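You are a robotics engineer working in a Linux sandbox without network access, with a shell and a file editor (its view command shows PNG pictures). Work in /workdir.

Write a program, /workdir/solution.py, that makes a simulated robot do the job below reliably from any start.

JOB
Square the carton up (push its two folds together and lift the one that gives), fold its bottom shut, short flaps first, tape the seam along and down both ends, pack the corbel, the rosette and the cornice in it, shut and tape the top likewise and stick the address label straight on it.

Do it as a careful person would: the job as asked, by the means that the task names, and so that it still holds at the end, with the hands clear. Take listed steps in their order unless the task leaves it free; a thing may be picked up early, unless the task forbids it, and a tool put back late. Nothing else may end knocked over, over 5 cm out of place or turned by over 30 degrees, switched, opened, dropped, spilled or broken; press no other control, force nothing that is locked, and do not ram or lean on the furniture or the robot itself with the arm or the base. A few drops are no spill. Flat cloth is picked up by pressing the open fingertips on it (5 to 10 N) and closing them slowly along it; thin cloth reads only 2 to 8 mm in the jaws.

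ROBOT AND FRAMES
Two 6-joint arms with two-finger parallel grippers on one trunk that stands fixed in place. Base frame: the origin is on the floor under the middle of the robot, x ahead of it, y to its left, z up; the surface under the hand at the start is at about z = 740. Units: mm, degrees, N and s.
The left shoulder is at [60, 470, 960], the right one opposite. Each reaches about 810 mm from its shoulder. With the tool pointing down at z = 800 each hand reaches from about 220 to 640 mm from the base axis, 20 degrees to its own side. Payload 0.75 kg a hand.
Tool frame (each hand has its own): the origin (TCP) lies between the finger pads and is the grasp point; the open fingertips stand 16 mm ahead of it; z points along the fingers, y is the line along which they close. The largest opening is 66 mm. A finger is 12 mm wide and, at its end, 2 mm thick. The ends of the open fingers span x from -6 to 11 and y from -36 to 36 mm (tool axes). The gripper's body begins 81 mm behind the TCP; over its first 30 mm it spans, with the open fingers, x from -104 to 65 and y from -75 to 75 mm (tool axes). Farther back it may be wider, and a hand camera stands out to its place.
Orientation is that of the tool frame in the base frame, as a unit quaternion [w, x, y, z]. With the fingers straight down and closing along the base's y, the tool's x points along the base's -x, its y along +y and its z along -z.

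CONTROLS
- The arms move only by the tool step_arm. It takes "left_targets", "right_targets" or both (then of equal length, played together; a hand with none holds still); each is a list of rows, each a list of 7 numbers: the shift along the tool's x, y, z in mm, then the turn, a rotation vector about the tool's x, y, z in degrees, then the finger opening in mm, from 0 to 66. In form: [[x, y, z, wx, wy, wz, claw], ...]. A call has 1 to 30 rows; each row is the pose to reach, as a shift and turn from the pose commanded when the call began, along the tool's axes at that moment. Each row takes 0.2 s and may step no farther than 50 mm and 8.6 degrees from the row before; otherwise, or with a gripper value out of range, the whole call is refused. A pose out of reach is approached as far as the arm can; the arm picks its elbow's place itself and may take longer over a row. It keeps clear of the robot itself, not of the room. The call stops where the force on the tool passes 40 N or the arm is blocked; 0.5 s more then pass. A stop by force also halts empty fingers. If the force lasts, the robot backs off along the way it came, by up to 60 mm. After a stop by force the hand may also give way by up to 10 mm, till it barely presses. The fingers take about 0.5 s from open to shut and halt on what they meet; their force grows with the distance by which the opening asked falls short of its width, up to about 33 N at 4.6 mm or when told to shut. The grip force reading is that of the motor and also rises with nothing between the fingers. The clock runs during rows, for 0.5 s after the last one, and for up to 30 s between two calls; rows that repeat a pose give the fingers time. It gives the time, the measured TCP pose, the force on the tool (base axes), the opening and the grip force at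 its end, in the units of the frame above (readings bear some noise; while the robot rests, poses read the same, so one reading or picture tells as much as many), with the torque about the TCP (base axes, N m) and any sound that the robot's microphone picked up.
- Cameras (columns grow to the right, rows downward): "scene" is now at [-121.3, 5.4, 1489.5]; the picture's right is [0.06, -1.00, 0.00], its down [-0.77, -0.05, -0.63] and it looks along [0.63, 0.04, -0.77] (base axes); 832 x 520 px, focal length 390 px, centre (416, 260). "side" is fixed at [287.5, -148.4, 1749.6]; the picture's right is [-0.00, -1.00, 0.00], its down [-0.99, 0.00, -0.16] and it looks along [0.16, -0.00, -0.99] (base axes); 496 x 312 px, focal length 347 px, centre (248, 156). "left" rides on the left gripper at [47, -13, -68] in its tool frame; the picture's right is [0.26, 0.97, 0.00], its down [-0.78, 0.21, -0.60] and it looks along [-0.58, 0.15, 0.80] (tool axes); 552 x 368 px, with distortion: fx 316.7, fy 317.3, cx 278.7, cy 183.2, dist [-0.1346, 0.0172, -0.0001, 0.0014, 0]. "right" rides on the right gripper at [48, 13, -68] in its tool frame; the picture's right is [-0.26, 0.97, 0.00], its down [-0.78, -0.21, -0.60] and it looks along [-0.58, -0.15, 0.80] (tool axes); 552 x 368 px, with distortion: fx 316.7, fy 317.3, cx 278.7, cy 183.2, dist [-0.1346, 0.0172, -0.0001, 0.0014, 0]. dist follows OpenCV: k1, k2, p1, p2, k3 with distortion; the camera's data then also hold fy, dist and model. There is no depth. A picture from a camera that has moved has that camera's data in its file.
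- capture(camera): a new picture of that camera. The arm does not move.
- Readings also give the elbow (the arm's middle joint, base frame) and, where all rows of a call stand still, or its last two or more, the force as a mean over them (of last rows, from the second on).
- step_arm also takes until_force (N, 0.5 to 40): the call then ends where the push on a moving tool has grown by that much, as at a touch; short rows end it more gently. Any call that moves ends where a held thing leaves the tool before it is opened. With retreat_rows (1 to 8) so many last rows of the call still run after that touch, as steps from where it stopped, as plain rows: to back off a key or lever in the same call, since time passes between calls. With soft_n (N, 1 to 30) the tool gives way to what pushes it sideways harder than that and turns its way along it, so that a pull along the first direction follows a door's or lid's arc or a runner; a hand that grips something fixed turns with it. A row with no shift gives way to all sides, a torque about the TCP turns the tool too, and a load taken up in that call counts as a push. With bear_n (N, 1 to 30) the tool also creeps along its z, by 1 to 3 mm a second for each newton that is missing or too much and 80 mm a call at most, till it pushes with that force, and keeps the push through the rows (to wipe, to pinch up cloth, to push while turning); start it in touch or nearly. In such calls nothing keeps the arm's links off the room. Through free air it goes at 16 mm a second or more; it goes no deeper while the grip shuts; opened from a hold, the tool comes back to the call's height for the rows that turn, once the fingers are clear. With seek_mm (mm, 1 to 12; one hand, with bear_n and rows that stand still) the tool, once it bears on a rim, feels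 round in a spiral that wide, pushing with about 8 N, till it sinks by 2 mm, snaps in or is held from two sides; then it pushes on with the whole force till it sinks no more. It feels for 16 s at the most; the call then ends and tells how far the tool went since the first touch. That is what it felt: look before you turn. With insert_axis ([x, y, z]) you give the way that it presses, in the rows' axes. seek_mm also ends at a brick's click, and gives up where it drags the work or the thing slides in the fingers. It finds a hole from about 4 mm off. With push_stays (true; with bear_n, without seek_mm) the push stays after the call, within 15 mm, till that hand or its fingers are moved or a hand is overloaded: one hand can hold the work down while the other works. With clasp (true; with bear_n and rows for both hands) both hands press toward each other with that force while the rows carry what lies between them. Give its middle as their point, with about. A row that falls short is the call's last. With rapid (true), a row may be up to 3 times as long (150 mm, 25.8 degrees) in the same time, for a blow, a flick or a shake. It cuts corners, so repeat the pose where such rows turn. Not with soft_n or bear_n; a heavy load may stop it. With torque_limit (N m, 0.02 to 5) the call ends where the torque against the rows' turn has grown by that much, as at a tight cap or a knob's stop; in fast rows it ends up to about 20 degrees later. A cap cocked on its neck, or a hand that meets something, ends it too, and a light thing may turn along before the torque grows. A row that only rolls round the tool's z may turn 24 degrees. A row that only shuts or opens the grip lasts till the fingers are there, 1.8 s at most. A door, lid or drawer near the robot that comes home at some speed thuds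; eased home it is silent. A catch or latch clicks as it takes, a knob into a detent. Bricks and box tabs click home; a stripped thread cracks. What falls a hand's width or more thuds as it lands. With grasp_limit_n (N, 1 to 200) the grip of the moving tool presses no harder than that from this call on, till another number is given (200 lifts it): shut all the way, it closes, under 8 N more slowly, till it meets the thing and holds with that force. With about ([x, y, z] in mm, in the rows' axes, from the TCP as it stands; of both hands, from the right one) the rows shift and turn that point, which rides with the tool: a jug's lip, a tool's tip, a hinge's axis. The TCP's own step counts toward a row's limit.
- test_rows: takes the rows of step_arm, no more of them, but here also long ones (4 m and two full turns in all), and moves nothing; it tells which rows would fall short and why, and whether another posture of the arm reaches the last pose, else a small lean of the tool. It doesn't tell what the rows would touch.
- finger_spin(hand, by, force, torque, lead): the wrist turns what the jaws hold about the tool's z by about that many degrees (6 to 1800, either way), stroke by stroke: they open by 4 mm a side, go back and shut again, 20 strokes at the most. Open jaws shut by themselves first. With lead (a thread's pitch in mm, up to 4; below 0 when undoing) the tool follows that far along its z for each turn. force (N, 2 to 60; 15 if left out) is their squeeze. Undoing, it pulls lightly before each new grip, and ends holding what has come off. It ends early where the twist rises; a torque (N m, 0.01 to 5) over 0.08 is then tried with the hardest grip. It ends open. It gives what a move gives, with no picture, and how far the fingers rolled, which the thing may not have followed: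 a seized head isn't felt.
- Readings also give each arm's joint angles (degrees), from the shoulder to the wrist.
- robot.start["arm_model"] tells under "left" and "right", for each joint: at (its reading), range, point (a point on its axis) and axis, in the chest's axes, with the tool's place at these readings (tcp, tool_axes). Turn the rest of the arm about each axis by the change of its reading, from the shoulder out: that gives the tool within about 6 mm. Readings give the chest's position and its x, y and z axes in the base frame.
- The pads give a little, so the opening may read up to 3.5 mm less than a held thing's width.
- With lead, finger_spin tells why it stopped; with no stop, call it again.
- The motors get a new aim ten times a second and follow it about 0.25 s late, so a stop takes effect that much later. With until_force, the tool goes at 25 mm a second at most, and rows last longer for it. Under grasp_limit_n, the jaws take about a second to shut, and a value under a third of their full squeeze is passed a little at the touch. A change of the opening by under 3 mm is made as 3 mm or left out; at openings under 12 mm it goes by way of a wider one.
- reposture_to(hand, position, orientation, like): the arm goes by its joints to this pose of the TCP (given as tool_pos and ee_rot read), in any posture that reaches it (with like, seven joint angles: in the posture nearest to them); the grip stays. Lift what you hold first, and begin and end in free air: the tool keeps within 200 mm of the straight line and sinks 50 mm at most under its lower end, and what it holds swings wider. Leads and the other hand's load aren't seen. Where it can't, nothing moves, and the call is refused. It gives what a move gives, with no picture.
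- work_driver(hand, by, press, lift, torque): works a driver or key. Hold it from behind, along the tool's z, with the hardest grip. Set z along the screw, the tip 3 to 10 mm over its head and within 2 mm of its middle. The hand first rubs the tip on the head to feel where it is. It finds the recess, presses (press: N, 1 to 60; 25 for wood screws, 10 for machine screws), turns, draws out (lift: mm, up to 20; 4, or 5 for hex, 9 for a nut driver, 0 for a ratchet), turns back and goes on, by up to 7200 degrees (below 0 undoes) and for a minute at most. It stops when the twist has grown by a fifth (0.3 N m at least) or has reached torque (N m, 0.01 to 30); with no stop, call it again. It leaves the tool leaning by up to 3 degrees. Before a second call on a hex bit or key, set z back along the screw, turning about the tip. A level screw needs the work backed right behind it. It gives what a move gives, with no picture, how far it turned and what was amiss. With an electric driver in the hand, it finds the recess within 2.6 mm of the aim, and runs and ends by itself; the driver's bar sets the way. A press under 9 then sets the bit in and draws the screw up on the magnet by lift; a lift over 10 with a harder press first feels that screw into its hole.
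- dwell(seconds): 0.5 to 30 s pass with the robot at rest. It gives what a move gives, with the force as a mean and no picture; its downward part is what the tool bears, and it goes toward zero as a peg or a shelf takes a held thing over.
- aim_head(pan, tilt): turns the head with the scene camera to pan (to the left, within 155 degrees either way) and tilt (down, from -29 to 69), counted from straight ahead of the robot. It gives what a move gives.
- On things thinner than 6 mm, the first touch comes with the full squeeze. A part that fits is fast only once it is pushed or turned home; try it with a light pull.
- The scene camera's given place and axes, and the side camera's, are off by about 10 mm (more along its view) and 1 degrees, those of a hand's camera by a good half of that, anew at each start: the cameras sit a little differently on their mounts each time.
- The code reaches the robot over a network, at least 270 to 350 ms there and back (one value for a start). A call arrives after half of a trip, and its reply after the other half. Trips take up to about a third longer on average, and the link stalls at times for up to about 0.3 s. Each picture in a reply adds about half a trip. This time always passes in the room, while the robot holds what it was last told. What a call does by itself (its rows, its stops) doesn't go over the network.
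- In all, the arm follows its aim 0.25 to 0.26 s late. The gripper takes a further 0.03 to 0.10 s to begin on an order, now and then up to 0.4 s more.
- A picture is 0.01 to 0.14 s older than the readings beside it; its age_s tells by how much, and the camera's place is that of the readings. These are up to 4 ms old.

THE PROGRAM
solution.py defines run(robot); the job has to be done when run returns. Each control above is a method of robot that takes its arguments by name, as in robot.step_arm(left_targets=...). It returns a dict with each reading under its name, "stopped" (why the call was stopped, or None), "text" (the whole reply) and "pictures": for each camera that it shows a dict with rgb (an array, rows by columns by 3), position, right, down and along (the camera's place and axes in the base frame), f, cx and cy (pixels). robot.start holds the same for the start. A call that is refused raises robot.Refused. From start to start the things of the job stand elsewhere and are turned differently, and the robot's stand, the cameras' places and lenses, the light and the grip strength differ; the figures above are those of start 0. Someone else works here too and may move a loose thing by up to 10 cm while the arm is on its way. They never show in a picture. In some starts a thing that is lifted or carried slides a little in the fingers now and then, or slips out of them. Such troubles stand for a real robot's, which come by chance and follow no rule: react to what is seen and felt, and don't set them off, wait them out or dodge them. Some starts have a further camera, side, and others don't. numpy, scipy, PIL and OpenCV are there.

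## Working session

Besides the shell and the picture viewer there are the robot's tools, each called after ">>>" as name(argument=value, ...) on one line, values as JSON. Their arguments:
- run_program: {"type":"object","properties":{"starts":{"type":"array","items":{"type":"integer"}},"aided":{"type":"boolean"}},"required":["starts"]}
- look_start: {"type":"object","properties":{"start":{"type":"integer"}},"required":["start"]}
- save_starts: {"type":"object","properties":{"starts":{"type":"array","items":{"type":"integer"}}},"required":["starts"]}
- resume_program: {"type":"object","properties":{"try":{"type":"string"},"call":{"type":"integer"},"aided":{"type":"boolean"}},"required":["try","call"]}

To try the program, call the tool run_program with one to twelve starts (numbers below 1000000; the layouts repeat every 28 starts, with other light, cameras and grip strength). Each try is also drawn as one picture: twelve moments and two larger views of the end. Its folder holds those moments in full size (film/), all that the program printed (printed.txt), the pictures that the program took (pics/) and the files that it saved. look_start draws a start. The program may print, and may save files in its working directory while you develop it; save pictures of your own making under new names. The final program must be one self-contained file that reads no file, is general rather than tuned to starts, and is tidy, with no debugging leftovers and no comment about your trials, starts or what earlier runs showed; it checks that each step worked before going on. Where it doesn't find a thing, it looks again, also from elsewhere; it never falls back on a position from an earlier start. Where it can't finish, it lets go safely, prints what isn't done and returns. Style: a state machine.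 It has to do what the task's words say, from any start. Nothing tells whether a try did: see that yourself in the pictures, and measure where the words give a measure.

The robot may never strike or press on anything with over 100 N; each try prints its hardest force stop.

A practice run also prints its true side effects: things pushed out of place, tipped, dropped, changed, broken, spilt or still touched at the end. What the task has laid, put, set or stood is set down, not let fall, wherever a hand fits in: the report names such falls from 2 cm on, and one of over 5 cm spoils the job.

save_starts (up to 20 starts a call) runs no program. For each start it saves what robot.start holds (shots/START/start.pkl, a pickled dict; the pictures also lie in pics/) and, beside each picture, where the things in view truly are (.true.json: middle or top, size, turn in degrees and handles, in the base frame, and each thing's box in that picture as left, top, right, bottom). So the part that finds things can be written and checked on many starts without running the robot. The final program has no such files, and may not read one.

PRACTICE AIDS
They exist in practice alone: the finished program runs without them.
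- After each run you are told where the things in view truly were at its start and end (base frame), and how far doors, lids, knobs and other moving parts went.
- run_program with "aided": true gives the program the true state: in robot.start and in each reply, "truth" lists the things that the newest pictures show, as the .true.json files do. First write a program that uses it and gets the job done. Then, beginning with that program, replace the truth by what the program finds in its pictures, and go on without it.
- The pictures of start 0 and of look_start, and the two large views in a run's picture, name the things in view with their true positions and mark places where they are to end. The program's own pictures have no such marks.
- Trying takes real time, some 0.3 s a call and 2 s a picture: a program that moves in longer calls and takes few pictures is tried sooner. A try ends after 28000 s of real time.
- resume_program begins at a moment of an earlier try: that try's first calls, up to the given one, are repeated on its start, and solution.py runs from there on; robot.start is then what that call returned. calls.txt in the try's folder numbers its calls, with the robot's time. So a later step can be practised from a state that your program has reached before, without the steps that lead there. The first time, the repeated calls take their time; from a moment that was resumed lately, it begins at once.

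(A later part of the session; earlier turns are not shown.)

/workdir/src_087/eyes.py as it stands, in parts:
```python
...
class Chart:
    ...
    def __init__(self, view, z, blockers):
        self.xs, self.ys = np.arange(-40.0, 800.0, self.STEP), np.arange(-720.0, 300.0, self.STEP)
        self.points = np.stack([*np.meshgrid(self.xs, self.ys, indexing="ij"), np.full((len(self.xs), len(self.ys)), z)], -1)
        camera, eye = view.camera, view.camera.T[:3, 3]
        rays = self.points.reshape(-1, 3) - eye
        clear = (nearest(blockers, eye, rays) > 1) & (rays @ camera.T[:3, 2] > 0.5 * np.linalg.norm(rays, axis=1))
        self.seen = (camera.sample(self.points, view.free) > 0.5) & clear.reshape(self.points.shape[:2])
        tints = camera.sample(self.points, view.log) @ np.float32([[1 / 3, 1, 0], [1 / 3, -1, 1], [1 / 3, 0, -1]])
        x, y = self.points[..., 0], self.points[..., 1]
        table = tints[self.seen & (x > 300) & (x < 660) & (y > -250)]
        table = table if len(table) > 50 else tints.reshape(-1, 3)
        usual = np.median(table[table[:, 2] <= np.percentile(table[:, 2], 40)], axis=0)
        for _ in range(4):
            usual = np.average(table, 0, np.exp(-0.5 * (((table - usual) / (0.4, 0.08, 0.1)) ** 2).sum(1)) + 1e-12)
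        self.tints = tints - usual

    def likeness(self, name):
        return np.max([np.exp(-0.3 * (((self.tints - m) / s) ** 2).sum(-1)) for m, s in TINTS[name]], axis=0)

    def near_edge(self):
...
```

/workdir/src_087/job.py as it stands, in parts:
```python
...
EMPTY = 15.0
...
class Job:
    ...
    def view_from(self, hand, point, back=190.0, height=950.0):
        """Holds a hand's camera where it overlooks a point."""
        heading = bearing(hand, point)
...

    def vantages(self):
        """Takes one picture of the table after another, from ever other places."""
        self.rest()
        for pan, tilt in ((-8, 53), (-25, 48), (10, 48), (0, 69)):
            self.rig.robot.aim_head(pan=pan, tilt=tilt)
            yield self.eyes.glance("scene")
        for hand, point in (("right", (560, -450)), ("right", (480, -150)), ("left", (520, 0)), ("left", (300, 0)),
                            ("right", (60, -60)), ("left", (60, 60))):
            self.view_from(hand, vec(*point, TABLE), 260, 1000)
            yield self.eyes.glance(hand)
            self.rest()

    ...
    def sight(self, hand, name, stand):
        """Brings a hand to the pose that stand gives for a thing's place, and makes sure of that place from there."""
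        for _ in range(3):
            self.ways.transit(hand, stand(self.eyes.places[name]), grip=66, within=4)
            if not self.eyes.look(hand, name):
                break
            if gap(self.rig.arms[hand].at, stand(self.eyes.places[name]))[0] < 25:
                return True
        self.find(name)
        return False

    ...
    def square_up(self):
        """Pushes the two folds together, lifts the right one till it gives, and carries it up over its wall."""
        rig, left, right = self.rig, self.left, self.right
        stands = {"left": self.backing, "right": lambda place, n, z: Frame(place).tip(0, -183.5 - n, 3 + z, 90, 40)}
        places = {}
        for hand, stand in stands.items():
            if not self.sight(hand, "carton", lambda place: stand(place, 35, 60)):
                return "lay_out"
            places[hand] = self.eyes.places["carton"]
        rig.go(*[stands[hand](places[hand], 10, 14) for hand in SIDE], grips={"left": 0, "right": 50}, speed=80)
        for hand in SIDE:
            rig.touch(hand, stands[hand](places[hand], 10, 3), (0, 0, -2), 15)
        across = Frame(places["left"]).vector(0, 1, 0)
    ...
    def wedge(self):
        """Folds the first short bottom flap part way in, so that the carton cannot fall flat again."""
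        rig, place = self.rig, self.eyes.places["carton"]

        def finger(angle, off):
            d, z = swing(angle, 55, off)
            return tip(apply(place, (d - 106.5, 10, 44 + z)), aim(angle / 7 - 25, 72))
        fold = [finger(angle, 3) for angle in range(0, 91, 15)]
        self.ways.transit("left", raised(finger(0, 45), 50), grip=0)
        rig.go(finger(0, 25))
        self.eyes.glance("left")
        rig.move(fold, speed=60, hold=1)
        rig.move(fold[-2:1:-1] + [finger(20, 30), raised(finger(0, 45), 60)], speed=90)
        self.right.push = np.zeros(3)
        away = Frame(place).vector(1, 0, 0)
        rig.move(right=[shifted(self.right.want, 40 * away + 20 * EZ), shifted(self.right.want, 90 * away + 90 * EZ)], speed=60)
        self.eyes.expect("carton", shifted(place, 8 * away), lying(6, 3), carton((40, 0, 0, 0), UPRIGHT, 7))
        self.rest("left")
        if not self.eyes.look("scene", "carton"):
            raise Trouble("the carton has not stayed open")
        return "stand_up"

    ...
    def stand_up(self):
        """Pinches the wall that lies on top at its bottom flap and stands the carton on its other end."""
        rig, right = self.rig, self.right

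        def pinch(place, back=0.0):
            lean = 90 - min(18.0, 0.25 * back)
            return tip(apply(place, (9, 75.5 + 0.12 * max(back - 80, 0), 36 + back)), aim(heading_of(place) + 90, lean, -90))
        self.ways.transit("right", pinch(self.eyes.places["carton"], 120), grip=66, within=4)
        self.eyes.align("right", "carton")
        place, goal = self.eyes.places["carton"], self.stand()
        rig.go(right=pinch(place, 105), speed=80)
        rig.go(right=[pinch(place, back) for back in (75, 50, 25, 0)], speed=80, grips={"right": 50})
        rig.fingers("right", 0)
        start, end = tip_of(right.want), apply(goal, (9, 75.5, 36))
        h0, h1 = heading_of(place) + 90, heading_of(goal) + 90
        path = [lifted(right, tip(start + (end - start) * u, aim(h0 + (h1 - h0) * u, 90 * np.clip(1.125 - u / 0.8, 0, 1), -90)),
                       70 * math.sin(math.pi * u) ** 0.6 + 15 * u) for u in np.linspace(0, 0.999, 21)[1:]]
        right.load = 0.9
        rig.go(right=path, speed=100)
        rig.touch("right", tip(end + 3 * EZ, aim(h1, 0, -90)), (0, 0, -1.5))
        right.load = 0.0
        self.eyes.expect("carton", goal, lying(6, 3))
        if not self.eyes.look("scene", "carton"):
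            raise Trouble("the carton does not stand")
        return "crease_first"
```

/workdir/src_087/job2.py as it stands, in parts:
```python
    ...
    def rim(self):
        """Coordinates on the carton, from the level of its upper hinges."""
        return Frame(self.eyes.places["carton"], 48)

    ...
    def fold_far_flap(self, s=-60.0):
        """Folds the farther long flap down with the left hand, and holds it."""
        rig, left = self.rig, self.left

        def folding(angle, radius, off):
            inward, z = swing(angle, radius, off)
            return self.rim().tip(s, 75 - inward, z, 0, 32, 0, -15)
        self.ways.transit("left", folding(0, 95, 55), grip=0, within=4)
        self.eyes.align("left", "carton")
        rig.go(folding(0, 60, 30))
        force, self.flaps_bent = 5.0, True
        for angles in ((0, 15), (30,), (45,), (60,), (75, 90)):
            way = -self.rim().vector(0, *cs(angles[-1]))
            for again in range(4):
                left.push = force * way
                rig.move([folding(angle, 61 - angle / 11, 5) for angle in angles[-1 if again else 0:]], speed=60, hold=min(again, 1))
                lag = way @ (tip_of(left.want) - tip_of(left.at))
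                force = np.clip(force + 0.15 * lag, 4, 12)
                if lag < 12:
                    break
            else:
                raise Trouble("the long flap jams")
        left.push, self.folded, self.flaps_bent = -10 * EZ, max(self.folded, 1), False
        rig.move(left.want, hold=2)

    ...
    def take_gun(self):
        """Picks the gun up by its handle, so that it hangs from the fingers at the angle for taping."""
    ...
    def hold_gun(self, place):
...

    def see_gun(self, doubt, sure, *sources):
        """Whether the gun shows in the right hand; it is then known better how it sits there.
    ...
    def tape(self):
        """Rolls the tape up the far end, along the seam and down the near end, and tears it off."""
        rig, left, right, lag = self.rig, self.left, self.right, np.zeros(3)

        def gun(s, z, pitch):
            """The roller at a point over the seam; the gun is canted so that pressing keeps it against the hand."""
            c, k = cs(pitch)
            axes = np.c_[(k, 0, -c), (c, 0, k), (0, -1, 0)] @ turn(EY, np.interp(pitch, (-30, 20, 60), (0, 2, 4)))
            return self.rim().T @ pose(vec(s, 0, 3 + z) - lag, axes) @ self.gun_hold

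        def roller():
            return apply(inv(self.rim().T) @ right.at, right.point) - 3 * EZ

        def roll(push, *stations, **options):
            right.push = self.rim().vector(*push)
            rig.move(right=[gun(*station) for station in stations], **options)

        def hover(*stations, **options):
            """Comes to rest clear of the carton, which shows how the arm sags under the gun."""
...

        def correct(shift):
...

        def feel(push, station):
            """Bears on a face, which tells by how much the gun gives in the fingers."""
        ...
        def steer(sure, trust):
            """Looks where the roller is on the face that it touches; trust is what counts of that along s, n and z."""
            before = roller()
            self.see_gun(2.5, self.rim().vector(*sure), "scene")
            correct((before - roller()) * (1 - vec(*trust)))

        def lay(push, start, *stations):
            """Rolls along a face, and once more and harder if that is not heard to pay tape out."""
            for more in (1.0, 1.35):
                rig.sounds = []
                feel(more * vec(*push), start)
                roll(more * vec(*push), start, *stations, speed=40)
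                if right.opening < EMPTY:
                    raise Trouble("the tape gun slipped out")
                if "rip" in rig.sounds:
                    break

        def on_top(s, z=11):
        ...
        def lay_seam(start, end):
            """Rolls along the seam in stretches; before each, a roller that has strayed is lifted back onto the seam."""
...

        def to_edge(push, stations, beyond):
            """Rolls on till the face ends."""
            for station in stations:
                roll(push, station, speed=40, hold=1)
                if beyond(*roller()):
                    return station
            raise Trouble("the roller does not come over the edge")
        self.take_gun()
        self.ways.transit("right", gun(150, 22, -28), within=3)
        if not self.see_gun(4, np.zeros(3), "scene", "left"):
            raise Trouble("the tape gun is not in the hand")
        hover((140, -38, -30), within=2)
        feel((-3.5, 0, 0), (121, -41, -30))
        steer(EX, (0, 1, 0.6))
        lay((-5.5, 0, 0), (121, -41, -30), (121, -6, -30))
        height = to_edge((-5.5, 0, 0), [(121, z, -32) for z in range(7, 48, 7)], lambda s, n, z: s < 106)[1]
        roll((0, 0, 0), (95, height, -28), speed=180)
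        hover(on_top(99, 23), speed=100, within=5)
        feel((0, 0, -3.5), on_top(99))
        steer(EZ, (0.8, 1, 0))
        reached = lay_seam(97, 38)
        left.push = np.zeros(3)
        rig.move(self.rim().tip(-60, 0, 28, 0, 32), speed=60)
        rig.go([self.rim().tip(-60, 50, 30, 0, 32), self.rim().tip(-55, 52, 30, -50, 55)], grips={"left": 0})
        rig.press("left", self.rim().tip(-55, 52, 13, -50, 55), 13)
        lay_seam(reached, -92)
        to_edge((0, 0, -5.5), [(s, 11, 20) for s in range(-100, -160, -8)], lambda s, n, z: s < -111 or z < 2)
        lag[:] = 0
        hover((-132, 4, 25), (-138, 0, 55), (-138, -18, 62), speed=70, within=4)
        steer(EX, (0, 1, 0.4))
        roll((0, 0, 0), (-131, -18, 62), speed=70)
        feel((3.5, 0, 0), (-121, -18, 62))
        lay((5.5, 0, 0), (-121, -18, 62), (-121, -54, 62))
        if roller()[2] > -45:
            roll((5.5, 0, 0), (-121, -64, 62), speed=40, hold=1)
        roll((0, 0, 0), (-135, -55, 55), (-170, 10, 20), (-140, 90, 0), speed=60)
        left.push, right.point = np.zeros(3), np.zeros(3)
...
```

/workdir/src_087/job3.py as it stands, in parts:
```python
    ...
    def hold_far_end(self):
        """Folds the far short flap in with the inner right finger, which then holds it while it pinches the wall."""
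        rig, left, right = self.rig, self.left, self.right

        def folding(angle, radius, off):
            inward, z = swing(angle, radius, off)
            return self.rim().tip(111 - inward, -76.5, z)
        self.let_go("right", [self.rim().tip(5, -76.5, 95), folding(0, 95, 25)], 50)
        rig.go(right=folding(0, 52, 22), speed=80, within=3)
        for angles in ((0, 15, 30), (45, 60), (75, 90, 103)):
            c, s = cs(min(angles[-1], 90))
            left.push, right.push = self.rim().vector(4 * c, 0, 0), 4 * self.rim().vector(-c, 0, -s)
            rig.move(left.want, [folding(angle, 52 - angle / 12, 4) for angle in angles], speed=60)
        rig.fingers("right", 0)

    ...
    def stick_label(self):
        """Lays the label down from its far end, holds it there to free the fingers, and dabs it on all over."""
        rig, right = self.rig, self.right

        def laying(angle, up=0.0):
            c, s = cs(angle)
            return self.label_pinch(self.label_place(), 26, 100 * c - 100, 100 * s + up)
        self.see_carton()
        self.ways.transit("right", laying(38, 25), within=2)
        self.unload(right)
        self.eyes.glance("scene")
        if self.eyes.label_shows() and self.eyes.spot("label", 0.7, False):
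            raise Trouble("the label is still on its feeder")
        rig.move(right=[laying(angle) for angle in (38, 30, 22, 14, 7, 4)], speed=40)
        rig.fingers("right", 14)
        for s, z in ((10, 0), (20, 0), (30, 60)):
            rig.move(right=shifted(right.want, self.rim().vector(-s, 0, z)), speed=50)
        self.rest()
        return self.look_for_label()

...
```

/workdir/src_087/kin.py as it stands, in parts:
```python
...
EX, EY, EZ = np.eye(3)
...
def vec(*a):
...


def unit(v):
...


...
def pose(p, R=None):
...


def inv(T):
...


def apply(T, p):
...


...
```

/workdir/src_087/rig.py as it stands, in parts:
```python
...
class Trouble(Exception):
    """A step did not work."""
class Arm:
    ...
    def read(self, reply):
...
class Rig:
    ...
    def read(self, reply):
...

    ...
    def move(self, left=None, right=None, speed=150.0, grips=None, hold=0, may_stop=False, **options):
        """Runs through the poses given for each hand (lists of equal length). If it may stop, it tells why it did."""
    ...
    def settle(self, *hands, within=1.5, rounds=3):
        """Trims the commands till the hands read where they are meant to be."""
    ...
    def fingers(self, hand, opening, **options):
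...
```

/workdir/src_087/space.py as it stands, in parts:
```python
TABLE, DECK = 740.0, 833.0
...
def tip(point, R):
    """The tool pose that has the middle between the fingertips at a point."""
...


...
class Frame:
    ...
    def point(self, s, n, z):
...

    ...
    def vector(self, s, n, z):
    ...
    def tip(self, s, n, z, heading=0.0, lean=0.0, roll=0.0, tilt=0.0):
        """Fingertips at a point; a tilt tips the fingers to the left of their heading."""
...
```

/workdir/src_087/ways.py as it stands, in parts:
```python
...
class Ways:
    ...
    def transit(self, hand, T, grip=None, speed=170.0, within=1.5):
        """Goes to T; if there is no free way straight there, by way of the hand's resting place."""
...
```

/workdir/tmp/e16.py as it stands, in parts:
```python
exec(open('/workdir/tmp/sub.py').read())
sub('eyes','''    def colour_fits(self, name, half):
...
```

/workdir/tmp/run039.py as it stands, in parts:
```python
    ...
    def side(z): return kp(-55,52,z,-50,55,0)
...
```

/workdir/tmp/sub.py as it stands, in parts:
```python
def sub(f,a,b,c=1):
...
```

View /workdir/tmp/m.png

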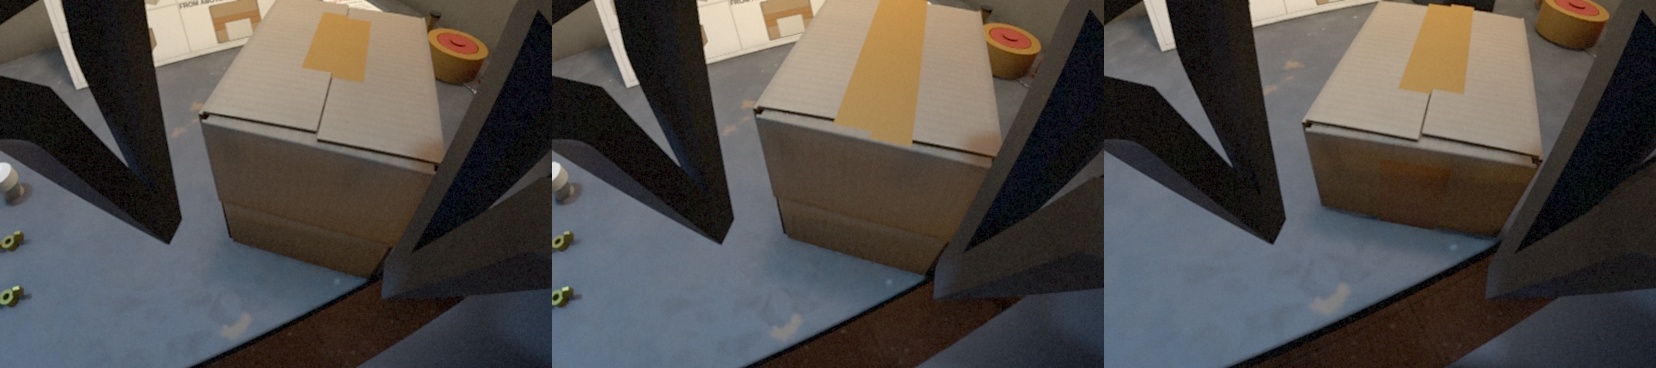

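```bash
cd /workdir/tmp; cat > e17.py <<'E'
exec(open('/workdir/tmp/sub.py').read())
sub('job2','''        rig, left, right, lag = self.rig, self.left, self.right, np.zeros(3)
''','''        rig, left, right = self.rig, self.left, self.right
        line, lag, prised = vec(0, 2 + 3 * self.failures["check_tape"], 3), np.zeros(3), np.zeros(3)
''')
sub('job2','''pose(vec(s, 0, 3 + z) - lag, axes) @ self.gun_hold''','''pose(vec(s, 0, z) + line - lag, axes) @ self.gun_hold''')
sub('job2','''            return apply(inv(self.rim().T) @ right.at, right.point) - 3 * EZ

        def roll(push, *stations, **options):
            right.push = self.rim().vector(*push)
            rig.move(right=[gun(*station) for station in stations], **options)
''','''            return apply(inv(self.rim().T) @ right.at, right.point) - line

        def roll(push, *stations, **options):
            """Moves the roller, and follows how the gun swings where the push prises the fingers apart."""
            right.push = self.rim().vector(*push)
            rig.move(right=[gun(*station) for station in stations], **options)
            change = -np.sign(push[0]) * max(right.opening - shut - 0.5, 0) * vec(1.5, 9, 0) - prised
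            self.hold_gun(right.at @ inv(self.gun_hold) @ pose(change))
            prised[:] += change
            return np.linalg.norm(change)
''')
sub('job2','''            for _ in range(3):
                roll(push, station, speed=40, hold=2)
                given = (roller() - vec(station[0], 0, station[1])) @ push / (way @ push)
                correct(-way * np.clip(given, -20, 20))
                if given * (way @ unit(push)) < 4:
                    break
''','''            for _ in range(4):
                swung = roll(push, station, speed=40, hold=2)
                given = (roller() - vec(station[0], 0, station[1])) @ push / (way @ push)
                correct(-way * np.clip(given, -20, 20))
                if max(given * (way @ unit(push)), swung) < 4:
                    break
''')
sub('job2','''            before = roller()
            self.see_gun(2.5, self.rim().vector(*sure), "scene")
            correct((before - roller()) * (1 - vec(*trust)))
''','''            before, axes = roller(), (right.at @ inv(self.gun_hold))[:3, :3]
            self.see_gun(2.5, self.rim().vector(*sure), "scene")
            self.hold_gun(pose(self.rim().point(*(line + before + (roller() - before) * trust)), axes))
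''')
sub('job2','''            """Rolls along a face, and once more and harder if that is not heard to pay tape out."""
            for more in (1.0, 1.35):
                rig.sounds = []
                feel(more * vec(*push), start)
                roll(more * vec(*push), start, *stations, speed=40)
                if right.opening < EMPTY:
                    raise Trouble("the tape gun slipped out")
                if "rip" in rig.sounds:
                    break
''','''            """Rolls along a face; if that is not heard to pay tape out, once more, harder and a little to the side."""
            push, usual = vec(*push), line[1]
            for again in (False, True):
                if again:
                    off, push = -9 * unit(push)[[0, 2, 1]], push * (1.0 if prised.any() else 1.3)
                    line[1] = min(usual + 7, 15)
                    roll((0, 0, 0), *[station + off for station in (stations[-1], start)], speed=90)
                rig.sounds = []
                feel(push, start)
                roll(push, start, *stations, speed=40)
                if right.opening < EMPTY:
                    raise Trouble("the tape gun slipped out")
                if "rip" in rig.sounds:
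                    return
            line[1] = usual
''')
sub('job2','''        self.take_gun()
        self.ways.transit("right", gun(150, 22, -28), within=3)
''','''        self.take_gun()
        shut = right.opening
        self.ways.transit("right", gun(150, 22, -28), within=3)
''')
sub('job2','''        reached = lay_seam(97, 38)
        left.push = np.zeros(3)
''','''        reached = lay_seam(97, 38)
        left.push, line[1] = np.zeros(3), line[1] + 3
''')
sub('job2','''        lag[:] = 0
        hover((-132''','''        lag[:], line[1] = 0, 7 + 3 * self.failures["check_tape"]
        hover((-132''')
sub('job2','''                if lag < 12:''','''                if lag < 9:''')
sub('job3','''        """Folds the far short flap in with the inner right finger, which then holds it while it pinches the wall."""''',
'''        """Folds the far short flap in with the inner right finger, which then holds it while it pinches the wall.

        The pinch is shallow, lest the finger wedge itself between the flap's edge and the wall.
        """''')
sub('job3','''(75, 90, 103)):''','''(75, 90, 97)):''')
sub('job3','''        rig.fingers("right", 0)

    def fold_top''','''        right.push = np.zeros(3)
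        rig.move(right=self.rim().tip(64, -76.5, -4), speed=60)
        rig.settle("right", within=1)
        rig.fingers("right", 0)
        right.push = self.rim().vector(0, 2, -3)
        rig.move(right=right.want)

    def fold_top''')
sub('job3','''"""Lays the label down from its far end, holds it there to free the fingers, and dabs it on all over."""''','''"""Lays the label down from its far end, and draws the fingers out from its near end."""''')
sub('job','''        for hand, point in (("right", (560, -450)), ("right", (480, -150)), ("left", (520, 0)), ("left", (300, 0)),
                            ("right", (60, -60)), ("left", (60, 60))):
            self.view_from(hand, vec(*point, TABLE), 260, 1000)
''','''        for hand, point, back in (("right", (560, -450), 260), ("right", (480, -150), 260), ("left", (520, 0), 260),
                                  ("left", (300, 0), 260), ("right", (90, -60), 80), ("left", (90, 60), 80)):
            self.view_from(hand, vec(*point, TABLE), back, 1000)
''')
E
python3 e17.py; V=1 timeout 400 python3 w10.py done 8 2>&1 | tail; cd ..; grep -E "^==" runs/087_start43/log.txt | head -16 | tr '\n' ';'; echo; grep -E "^==" runs/087_start36/log.txt | sed -n '12,22p' | tr '\n' ';'; echo;  grep -E "^==" runs/087_start44/log.txt | tail -8 | tr '\n' ';'; grep -n "def point\|def local\|def vector\|def tip" -A3 src/space.py src/kin.py | head -30
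```

```text
### 8   take rosette left sh 0 a 14 l 50 t 0;   ! r 23 tip (482 -538 973) st575 q4 111 m2 other328 body168 tape:2073 put_gun_back:2080
   ! r 25 tip (535 -422 980) st580 q4 101 m1 other156 body220 tape:2042
26s
== 13 t34 clear_table;== 37 t73 clear_table;== 60 t118 clear_table;== 85 t164 clear_table;== 86 t165 lay_out;== 110 t220 lay_out;== 132 t265 lay_out;== 136 t277 square_up;== 170 t339 wedge;== 184 t372 stand_up;== 201 t405 crease_first;== 220 t449 crease_second;== 237 t477 fold_long;== 270 t529 tape;== 358 t713 check_tape;== 373 t752 recover;
== 194 t408 crease_second;== 210 t434 fold_long;== 241 t490 tape;== 331 t676 check_tape;== 343 t714 turn_over;== 374 t789 to_bench;== 393 t832 pack;== 421 t881 pack;== 451 t930 pack;== 476 t973 pack;== 477 t975 fold_top;
== 435 t873 pack;== 462 t916 pack;== 490 t962 pack;== 491 t963 fold_top;== 537 t1047 recover;== 549 t1068 recover;== 556 t1075 recover;== 563 t1082 recover;src/space.py:10:def tip(point, R):
src/space.py-11-    """The tool pose that has the middle between the fingertips at a point."""
src/space.py-12-    return pose(np.asarray(point, float) - 16.0 * R[:, 2], R)
src/space.py-13-
--
src/space.py:15:def tip_of(T):
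src/space.py-16-    return T[:3, 3] + 16.0 * T[:3, 2]
src/space.py-17-
src/space.py-18-
--
src/space.py:75:    def point(self, s, n, z):
src/space.py-76-        return apply(self.T, vec(s, n, z))
src/space.py-77-
src/space.py:78:    def local(self, point):
src/space.py-79-        return apply(inv(self.T), point)
src/space.py-80-
src/space.py:81:    def vector(self, s, n, z):
src/space.py-82-        return self.T[:3, :3] @ vec(s, n, z)
src/space.py-83-
src/space.py:84:    def tip(self, s, n, z, heading=0.0, lean=0.0, roll=0.0, tilt=0.0):
src/space.py-85-        """Fingertips at a point; a tilt tips the fingers to the left of their heading."""
src/space.py-86-        h = self.heading + heading
src/space.py-87-        return tip(self.point(s, n, z), turn(vec(*cs(h), 0), tilt) @ aim(h, lean, roll))
```

```bash
cd /workdir; ls; cat mk.sh; cat final.sh; wc -l src/*.py; ls runs | tail -15
```

```text
__pycache__
final.sh
fm.sh
lg.sh
mk.sh
pics
runs
shots
solution.py
src
src_081
src_083
src_085
src_087
st.sh
start0
tmp
v.sh
#!/bin/bash
# experiment build: library + job + dev harness + stdin
cd /workdir; cat src/kin.py src/cam.py src/space.py src/fit.py src/shapes.py src/rig.py src/eyes.py src/ways.py src/job.py src/job2.py src/job3.py src/dev.py - > solution.py; python3 -m py_compile solution.py
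#!/bin/bash
cd /workdir; cat src/kin.py src/cam.py src/space.py src/fit.py src/shapes.py src/rig.py src/eyes.py src/ways.py src/job.py src/job2.py src/job3.py src/main.py > solution.py; python3 -m py_compile solution.py
    36 src/cam.py
   197 src/dev.py
   262 src/eyes.py
   226 src/fit.py
   456 src/job.py
   489 src/job2.py
   242 src/job3.py
   155 src/kin.py
     8 src/main.py
   298 src/rig.py
    59 src/shapes.py
    87 src/space.py
   124 src/ways.py
  2639 total
085_start39
085_start41
086_start38
087_start36
087_start40
087_start42
087_start43
087_start44
087_start45
087_start46
087_start47
087_start48
087_start49
087_start50
087_start51
```

```bash
cd /workdir; cat src/dev.py; cat src/main.py; cat tmp/e17.py
```

```text
import pickle, os, time, sys, glob, traceback
from PIL import Image, ImageDraw
np.set_printoptions(precision=1, suppress=True, linewidth=200)
_LOG = open('log.txt', 'w')
def say(*a):
    print(*a, file=_LOG, flush=True)
def ints(v): return '(' + ' '.join(str(int(round(x))) for x in v) + ')'

class Spy:
    """Counts calls and keeps the newest truth."""
    def __init__(self, robot, n=0):
        self.r, self.n, self.start, self.Refused = robot, n, robot.start, robot.Refused
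        self.truth = {}
        self.note(robot.start)
    def note(self, rep):
        for t in rep.get('truth') or []:
            self.truth[t['name']] = dict(t, n=self.n)
    def __getattr__(self, name):
        def f(**kw):
            self.n += 1
            rep = getattr(self.r, name)(**kw)
            self.note(rep)
            if rep.get('stopped'): say('   STOP', self.n, [l[:95] for l in rep['text'].split('\n') if 'stopped' in l], where())
            for l in rep['text'].split('\n'):
                if 'sound' in l or 'heard' in l and 'rip' not in l or 'short' in l: say('   ', self.n, l[:200], where())
            return rep
        return f
def where():
    return ' '.join(f'{f.name}:{f.lineno}' for f in traceback.extract_stack() if JOB0 < f.lineno < JOB1 and f.filename == HERE and f.name != 'step')
HERE = where.__code__.co_filename
_src = open(HERE).read().split('\n')
JOB0 = [i for i, l in enumerate(_src) if l.startswith('HEIGHT = ')][0]; JOB1 = [i for i, l in enumerate(_src) if l.startswith('import pickle, os')][0]

def carton_state(spy):
    t = spy.truth
    c = t.get('carton', {})
    s = f"c{ints(c.get('centre',[]))} y{c.get('yaw')} t{c.get('tilt')}{'' if c.get('n')==spy.n else '?'} "
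    k = 'carton left wall'
    if k in t: s += f"L={t[k]['now']:.0f}{'' if t[k]['n']==spy.n else '?'} "
    for e in ('bottom', 'top'):
        s += e[0] + '['
        for w in ('left', 'right', 'front', 'back'):
            k = f'carton {w} {e} flap'
            s += (f"{t[k]['now']:.0f}{'' if t[k]['n']==spy.n else '?'} " if k in t else '- ')
        s = s[:-1] + '] '
    if 'address label' in t and LABELLOG: a=t['address label']; s=f"label{ints(a['centre'])} y{a['yaw']} t{a['tilt']} {a['foot_top_z']}{'' if a['n']==spy.n else '?'} "+s[:24]
    return s
LABELLOG=[]
def show(rig, tag, cams=('scene',)):
    for c in cams: rig.look(c)
    say(f'#{rig.robot.n} {tag}:', carton_state(rig.robot), '|', *[f"{h[0]} e{ints(a.at[:3,3]-a.want[:3,3])} F{ints(a.force)}" for h, a in rig.arms.items()])

def true_place(spy, name, T, shape):
    t = spy.truth; key = {'gun': 'red tape gun', 'label': 'address label', 'address': 'address label'}.get(name, name)
    if key not in t: return None
    a = t[key]; old = '' if a['n'] == spy.n else '?'
    if name == 'carton':
        if shape is FLAT: return vec(*(vec(*a['centre'][:2]) + 75 * vec(*cs(a['yaw']))), 740), wrap(a['yaw'] + 90 - heading_of(T)), old
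        b = t.get('carton back wall')
        if b is None: return None
        return (vec(*a['centre']) + b['centre']) / 2, wrap(a['yaw'] - heading_of(T), 180), old + ('' if b['n'] == spy.n else '?')
    if name == 'gun': G = gun_true(spy, T); return G[:3, 3], gap(G, T)[1], old
    return vec(*a['centre'][:2], a['foot_top_z'][0] + (key == 'address label')), wrap(a['yaw'] - heading_of(T), 90 if name == 'rosette' else 360), old

_fit, _spot, _glance = Eyes.fit, Eyes.spot, Eyes.glance
OV = {}
def fit_logged(self, name, *a):
    f = _fit(self, name, *a)
    if not a or f.quality > OV['fit'].quality + 0.05: OV['fit'] = f
    return f
def spot_logged(self, name, *a, **k):
    before = self.places[name]; ok = _spot(self, name, *a, **k); f = OV['fit']; T = self.places[name]; spy = self.rig.robot
    tr = true_place(spy, name, T, self.shapes[name])
    if len(f.outline.local) > 5:
        say(f"  {spy.n} {self.source[0]} {name} {'ok' if ok else 'NO'} q{f.quality:.2f} n{f.count:.0f} at{ints(T[:3,3])} h{heading_of(T):.0f} tw{ints(f.twist)}" + (f" err{ints(T[:3,3]-tr[0])} {-tr[1]:.0f}{tr[2]}" if tr else '') + (' ' + carton_state(spy) if name == 'carton' and self.shapes[name] is not FLAT else ''))
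        d = ImageDraw.Draw(OV['im']); o = f.outline
        o.place(T if ok else f.T); off, s, sh = f.view.edges(o, f.shape, 2)
        for p, k, e in zip(o.pixels + .5, s, off): d.rectangle([p[0]-.5, p[1]-.5, p[0]+.4, p[1]+.4], fill=((0, 255, 0) if ok else (255, 255, 0)) if k > .4 and abs(e) < 1.5 else (255, 0, 0))
        OV['im'].save(OV['name'], quality=90)
    return ok
def glance_logged(self, source):
    _glance(self, source)
    OV['im'] = Image.fromarray((255 * (self.view.camera.rgb / 255.) ** 0.7).astype(np.uint8)); OV['name'] = f'ov_{self.rig.robot.n:04d}_{source}.jpg'
    OV['im'].save(OV['name'], quality=90)
    pickle.dump((plain(self, {}), self.view.camera.__dict__, self.view.free > 0, self.rig.robot.truth), open(f'eye_{self.rig.robot.n:04d}.pkl', 'wb'))
Eyes.fit, Eyes.spot, Eyes.glance = fit_logged, spot_logged, glance_logged

def plain(o, memo):
    for k, v in globals().items():
        if v is o and isinstance(o, (Shape, Solid)): return ('__global', k)
    if isinstance(o, dict): return {k: plain(v, memo) for k, v in o.items()}
    if isinstance(o, list): return [plain(v, memo) for v in o]
    if type(o).__name__ in ('Spy', 'View', 'Fake'): return None
    if type(o).__name__ in globals() and hasattr(o, '__dict__'):
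        if id(o) in memo: return ('__ref', id(o))
        memo[id(o)] = 1
        return ('__obj', type(o).__name__, id(o), {k: plain(v, memo) for k, v in o.__dict__.items() if k != 'reply'})
    return o
def unplain(o, memo):
    if isinstance(o, dict): return {k: unplain(v, memo) for k, v in o.items()}
    if isinstance(o, list): return [unplain(v, memo) for v in o]
    if isinstance(o, tuple) and o and isinstance(o[0], str):
        if o[0] == '__global': return globals()[o[1]]
        if o[0] == '__ref': return memo[o[1]]
        if o[0] == '__obj':
            x = memo[o[2]] = object.__new__(globals()[o[1]]); x.__dict__.update(unplain(o[3], memo)); return x
    return o
def mark(job, name=None):
    n = job.rig.robot.n
    pickle.dump((plain(job, {}), job.rig.robot.truth), open(f'mark_{n:04d}.pkl', 'wb'))
    say(f'== {n} t{job.rig.clock:.0f} {name or job.state}'); print('==', n, job.state, file=_TR, flush=True)
def resume(robot, spec=None):
    """Finds the mark that matches the moment at which the program is started."""
    st = robot.start; found = []
    for f in sorted(glob.glob(f'/workdir/runs/{spec or "*"}*/mark_0*.pkl'))[::-1]:
        p, truth = pickle.load(open(f, 'rb')); r = p[3]['rig'][3]
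        if abs(r['clock'] - st['clock']) < 4 and all(np.abs(r[h][3]['reading'][:3, 3] - st[h + '_tool_pos']).max() < 1.0 for h in SIDE):
            found.append((abs(r['clock'] - st['clock']), -len(found), f, p, truth))
    _, _, f, p, truth = min(found, key=lambda x: (round(x[0], 1), -x[1]))
    job = unplain(p, {}); job.rig.robot = Spy(robot, int(f[-8:-4])); job.rig.robot.truth = {**truth, **job.rig.robot.truth}
    new = Job(Spy(robot))
    if 'left joints' not in job.eyes.errors:
        e, n = job.eyes, new.eyes; k = slice(0, 6); n.P[k, k] = e.P[k, k]; n.errors['scene'] = e.errors['scene']; e.P, e.slot, e.errors = n.P, n.slot, n.errors
        for h in SIDE: job.rig.arms[h].offsets = np.zeros(6); job.rig.arms[h].bias = np.zeros(6); e.mounts[h] = shifted(e.mounts[h], vec(1.7, -0.8 * SIDE[h], -4.4))
    job.__dict__.setdefault('turned', 180 * job.__dict__.pop('upright', 0)); job.__dict__.setdefault('feeder', job.eyes.places.get('label'))
    for a, b in ((job, new), (job.left, new.left), (job.right, new.right), (job.eyes, new.eyes), (job.ways, new.ways), (job.rig, new.rig)):
        for k, v in b.__dict__.items(): a.__dict__.setdefault(k, v)
    job.failures, job.visits = Counter(), Counter()
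    job.rig.read(st); say('resumed', f); return job
def drive(robot, until=None, spec=None, most=80, state=None):
    job = resume(robot, spec) if robot.start['clock'] > 1 else Job(Spy(robot))
    JOBS[:] = [job]; job.state = state or job.state
    for _ in range(most):
        if job.state in (None, until) or not hasattr(job, job.state) or sum(job.failures.values()) > PATIENCE[0]: break
        job.step(); job.rig.wait(0.5); mark(job)
    say('END', job.state, dict(job.failures), job.doubts)
    say('bias', *[f'{h} {job.eyes.errors[h].round(1)}' for h in ('scene', 'left joints', 'right joints')], 'cpu', round(time.process_time()))
    return job
_take = Job.take
def take_logged(self, name, g):
    say('  take', name, g.hand, 'end', g.end, 'shift', g.shift, 'askew', g.askew, 'lean', g.lean, 'tilt', g.tilt); r = _take(self, name, g)
    say('  opening', self.rig.arms[g.hand].opening); return r
Job.take = take_logged
_touch = Rig.touch
def touch_logged(self, hand, T, push, *a, **k):
    r = _touch(self, hand, T, push, *a, **k); arm = self.arms[hand]
    say('  touch', self.robot.n, hand, r, 'at-T', ints(arm.at[:3, 3] - T[:3, 3]), 'tip', ints(tip_of(arm.at)), 'bias', ints(arm.bias), 'F', ints(arm.force)); return r
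Rig.touch = touch_logged
def gun_true(spy, guess):
    from scipy.optimize import least_squares
    t = spy.truth['red tape gun']; c = vec(*t['centre']); d = vec(*t['handles'][0]) - c
    def res(w):
        Rm = guess[:3, :3] @ from_rotvec(w); a = Rm[:, 0]
        return np.r_[Rm @ vec(-93.7, -17.7, 0) - d, 2 * (math.degrees(math.acos(np.clip(Rm[2, 2], -1, 1))) - t['tilt']),
                     2 * math.hypot(a[0], a[1]) * wrap(math.degrees(math.atan2(a[1], a[0])) - t['yaw']) * (abs(a[2]) < 0.9), 0.01 * w]
    return pose(c, guess[:3, :3] @ from_rotvec(least_squares(res, np.zeros(3)).x)) @ pose(vec(140.5, -49.5, 0))
TRACE = {}
JOBS = []
_TR = open('trace.txt', 'w')
_move, _fingers, _settle = Rig.move, Rig.fingers, Rig.settle
def traced(rig, hands, extra=''):
    names = [f.name for f in traceback.extract_stack()]
    if not JOBS: return
    cams = [c for k, c in TRACE.items() if k in names and not {'transit', 'touch', 'rest', 'settle'} & set(names)]
    job = JOBS[0]; F = inv(job.rim().T) if 'carton' in job.eyes.places and job.state not in ('recover', 'survey', 'clear_table', 'lay_out', 'square_up', 'reopen', 'wedge', 'take_label') else np.eye(4)
    sounds = ' '.join(l[6:].strip() for l in rig.reply.get('text', '').split('\n') if l.startswith('heard:'))
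    for c in cams[0] if cams else (): rig.look(c)
    out = []
    for h in hands:
        a = rig.arms[h]; p = a.point if a.point.any() else 16 * EZ
        out.append(f"{h[0]} w{ints(apply(F, apply(a.want, p)))} e{ints(F[:3,:3] @ (apply(a.at, p) - apply(a.want, p)))} P{ints(F[:3,:3] @ a.push)} F{ints(F[:3,:3] @ a.force)} o{a.opening:.0f}")
    state = carton_state(rig.robot) if cams and cams[0] else ''
    if state and job.right.point.any() and 'red tape gun' in rig.robot.truth:
        R = job.right; G = gun_true(rig.robot, R.at @ inv(job.gun_hold)); k = F @ G; g = inv(G) @ R.at
        state = f"true{ints(k[:3,3])} psi{math.degrees(math.atan2(k[0,0],-k[2,0])):.0f} hold{ints(g[:3,3])}{ints(rotvec(g[:3,:3]@aim(180).T))} " + state[:22]
    print(rig.robot.n, ' '.join(where().split()[-2:]), extra, *out, sounds, state, file=_TR, flush=True)
def move_logged(self, left=None, right=None, *a, **k):
    r = _move(self, left, right, *a, **k); traced(self, [h for h, p in (('left', left), ('right', right)) if p is not None], 'STOP' if r else ''); return r
def fingers_logged(self, hand, *a, **k):
    r = _fingers(self, hand, *a, **k); traced(self, [hand], f'op{r}'); return r
def settle_logged(self, *hands, **k):
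    n = self.robot.n; _settle(self, *hands, **k)
    if self.robot.n > n: traced(self, hands, 'settled')
Rig.move, Rig.fingers, Rig.settle = move_logged, fingers_logged, settle_logged

_tint = Job.tape_tint
def tint_logged(job, spots):
    r = _tint(job, spots); say('  tint', job.eyes.source, ' '.join(f'{100*x:.0f}' for x in r)); return r
Job.tape_tint = tint_logged
PATIENCE = [3]
def report_logged(job, e):
    for c in ('left', 'right', 'scene'): job.rig.look(c)
    say('  end', job.rig.robot.n, carton_state(job.rig.robot))
    say('TROUBLE', job.rig.robot.n, job.state, repr(e), ' '.join(f'{f.name}:{f.lineno}' for f in traceback.extract_tb(e.__traceback__)[1:]))
Job.report = report_logged


def run(robot):
    job = Job(robot)
    while job.state != "done":
        job.step()
    for doubt in job.doubts:
        print(f"In doubt: {doubt}.")
exec(open('/workdir/tmp/sub.py').read())
sub('job2','''        rig, left, right, lag = self.rig, self.left, self.right, np.zeros(3)
''','''        rig, left, right = self.rig, self.left, self.right
        line, lag, prised = vec(0, 2 + 3 * self.failures["check_tape"], 3), np.zeros(3), np.zeros(3)
''')
sub('job2','''pose(vec(s, 0, 3 + z) - lag, axes) @ self.gun_hold''','''pose(vec(s, 0, z) + line - lag, axes) @ self.gun_hold''')
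sub('job2','''            return apply(inv(self.rim().T) @ right.at, right.point) - 3 * EZ

        def roll(push, *stations, **options):
            right.push = self.rim().vector(*push)
            rig.move(right=[gun(*station) for station in stations], **options)
''','''            return apply(inv(self.rim().T) @ right.at, right.point) - line

        def roll(push, *stations, **options):
            """Moves the roller, and follows how the gun swings where the push prises the fingers apart."""
            right.push = self.rim().vector(*push)
            rig.move(right=[gun(*station) for station in stations], **options)
            change = -np.sign(push[0]) * max(right.opening - shut - 0.5, 0) * vec(1.5, 9, 0) - prised
            self.hold_gun(right.at @ inv(self.gun_hold) @ pose(change))
            prised[:] += change
            return np.linalg.norm(change)
''')
sub('job2','''            for _ in range(3):
                roll(push, station, speed=40, hold=2)
                given = (roller() - vec(station[0], 0, station[1])) @ push / (way @ push)
                correct(-way * np.clip(given, -20, 20))
                if given * (way @ unit(push)) < 4:
                    break
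''','''            for _ in range(4):
                swung = roll(push, station, speed=40, hold=2)
                given = (roller() - vec(station[0], 0, station[1])) @ push / (way @ push)
                correct(-way * np.clip(given, -20, 20))
                if max(given * (way @ unit(push)), swung) < 4:
                    break
''')
sub('job2','''            before = roller()
            self.see_gun(2.5, self.rim().vector(*sure), "scene")
            correct((before - roller()) * (1 - vec(*trust)))
''','''            before, axes = roller(), (right.at @ inv(self.gun_hold))[:3, :3]
            self.see_gun(2.5, self.rim().vector(*sure), "scene")
            self.hold_gun(pose(self.rim().point(*(line + before + (roller() - before) * trust)), axes))
''')
sub('job2','''            """Rolls along a face, and once more and harder if that is not heard to pay tape out."""
            for more in (1.0, 1.35):
                rig.sounds = []
                feel(more * vec(*push), start)
                roll(more * vec(*push), start, *stations, speed=40)
                if right.opening < EMPTY:
                    raise Trouble("the tape gun slipped out")
                if "rip" in rig.sounds:
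                    break
''','''            """Rolls along a face; if that is not heard to pay tape out, once more, harder and a little to the side."""
            push, usual = vec(*push), line[1]
            for again in (False, True):
                if again:
                    off, push = -9 * unit(push)[[0, 2, 1]], push * (1.0 if prised.any() else 1.3)
                    line[1] = min(usual + 7, 15)
                    roll((0, 0, 0), *[station + off for station in (stations[-1], start)], speed=90)
                rig.sounds = []
                feel(push, start)
                roll(push, start, *stations, speed=40)
                if right.opening < EMPTY:
                    raise Trouble("the tape gun slipped out")
                if "rip" in rig.sounds:
                    return
            line[1] = usual
''')
sub('job2','''        self.take_gun()
        self.ways.transit("right", gun(150, 22, -28), within=3)
''','''        self.take_gun()
        shut = right.opening
        self.ways.transit("right", gun(150, 22, -28), within=3)
''')
sub('job2','''        reached = lay_seam(97, 38)
        left.push = np.zeros(3)
''','''        reached = lay_seam(97, 38)
        left.push, line[1] = np.zeros(3), line[1] + 3
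''')
sub('job2','''        lag[:] = 0
        hover((-132''','''        lag[:], line[1] = 0, 7 + 3 * self.failures["check_tape"]
        hover((-132''')
sub('job2','''                if lag < 12:''','''                if lag < 9:''')
sub('job3','''        """Folds the far short flap in with the inner right finger, which then holds it while it pinches the wall."""''',
'''        """Folds the far short flap in with the inner right finger, which then holds it while it pinches the wall.

        The pinch is shallow, lest the finger wedge itself between the flap's edge and the wall.
        """''')
sub('job3','''(75, 90, 103)):''','''(75, 90, 97)):''')
sub('job3','''        rig.fingers("right", 0)

    def fold_top''','''        right.push = np.zeros(3)
        rig.move(right=self.rim().tip(64, -76.5, -4), speed=60)
        rig.settle("right", within=1)
        rig.fingers("right", 0)
        right.push = self.rim().vector(0, 2, -3)
        rig.move(right=right.want)

    def fold_top''')
sub('job3','''"""Lays the label down from its far end, holds it there to free the fingers, and dabs it on all over."""''','''"""Lays the label down from its far end, and draws the fingers out from its near end."""''')
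sub('job','''        for hand, point in (("right", (560, -450)), ("right", (480, -150)), ("left", (520, 0)), ("left", (300, 0)),
                            ("right", (60, -60)), ("left", (60, 60))):
            self.view_from(hand, vec(*point, TABLE), 260, 1000)
''','''        for hand, point, back in (("right", (560, -450), 260), ("right", (480, -150), 260), ("left", (520, 0), 260),
                                  ("left", (300, 0), 260), ("right", (90, -60), 80), ("left", (90, 60), 80)):
            self.view_from(hand, vec(*point, TABLE), back, 1000)
''')
```

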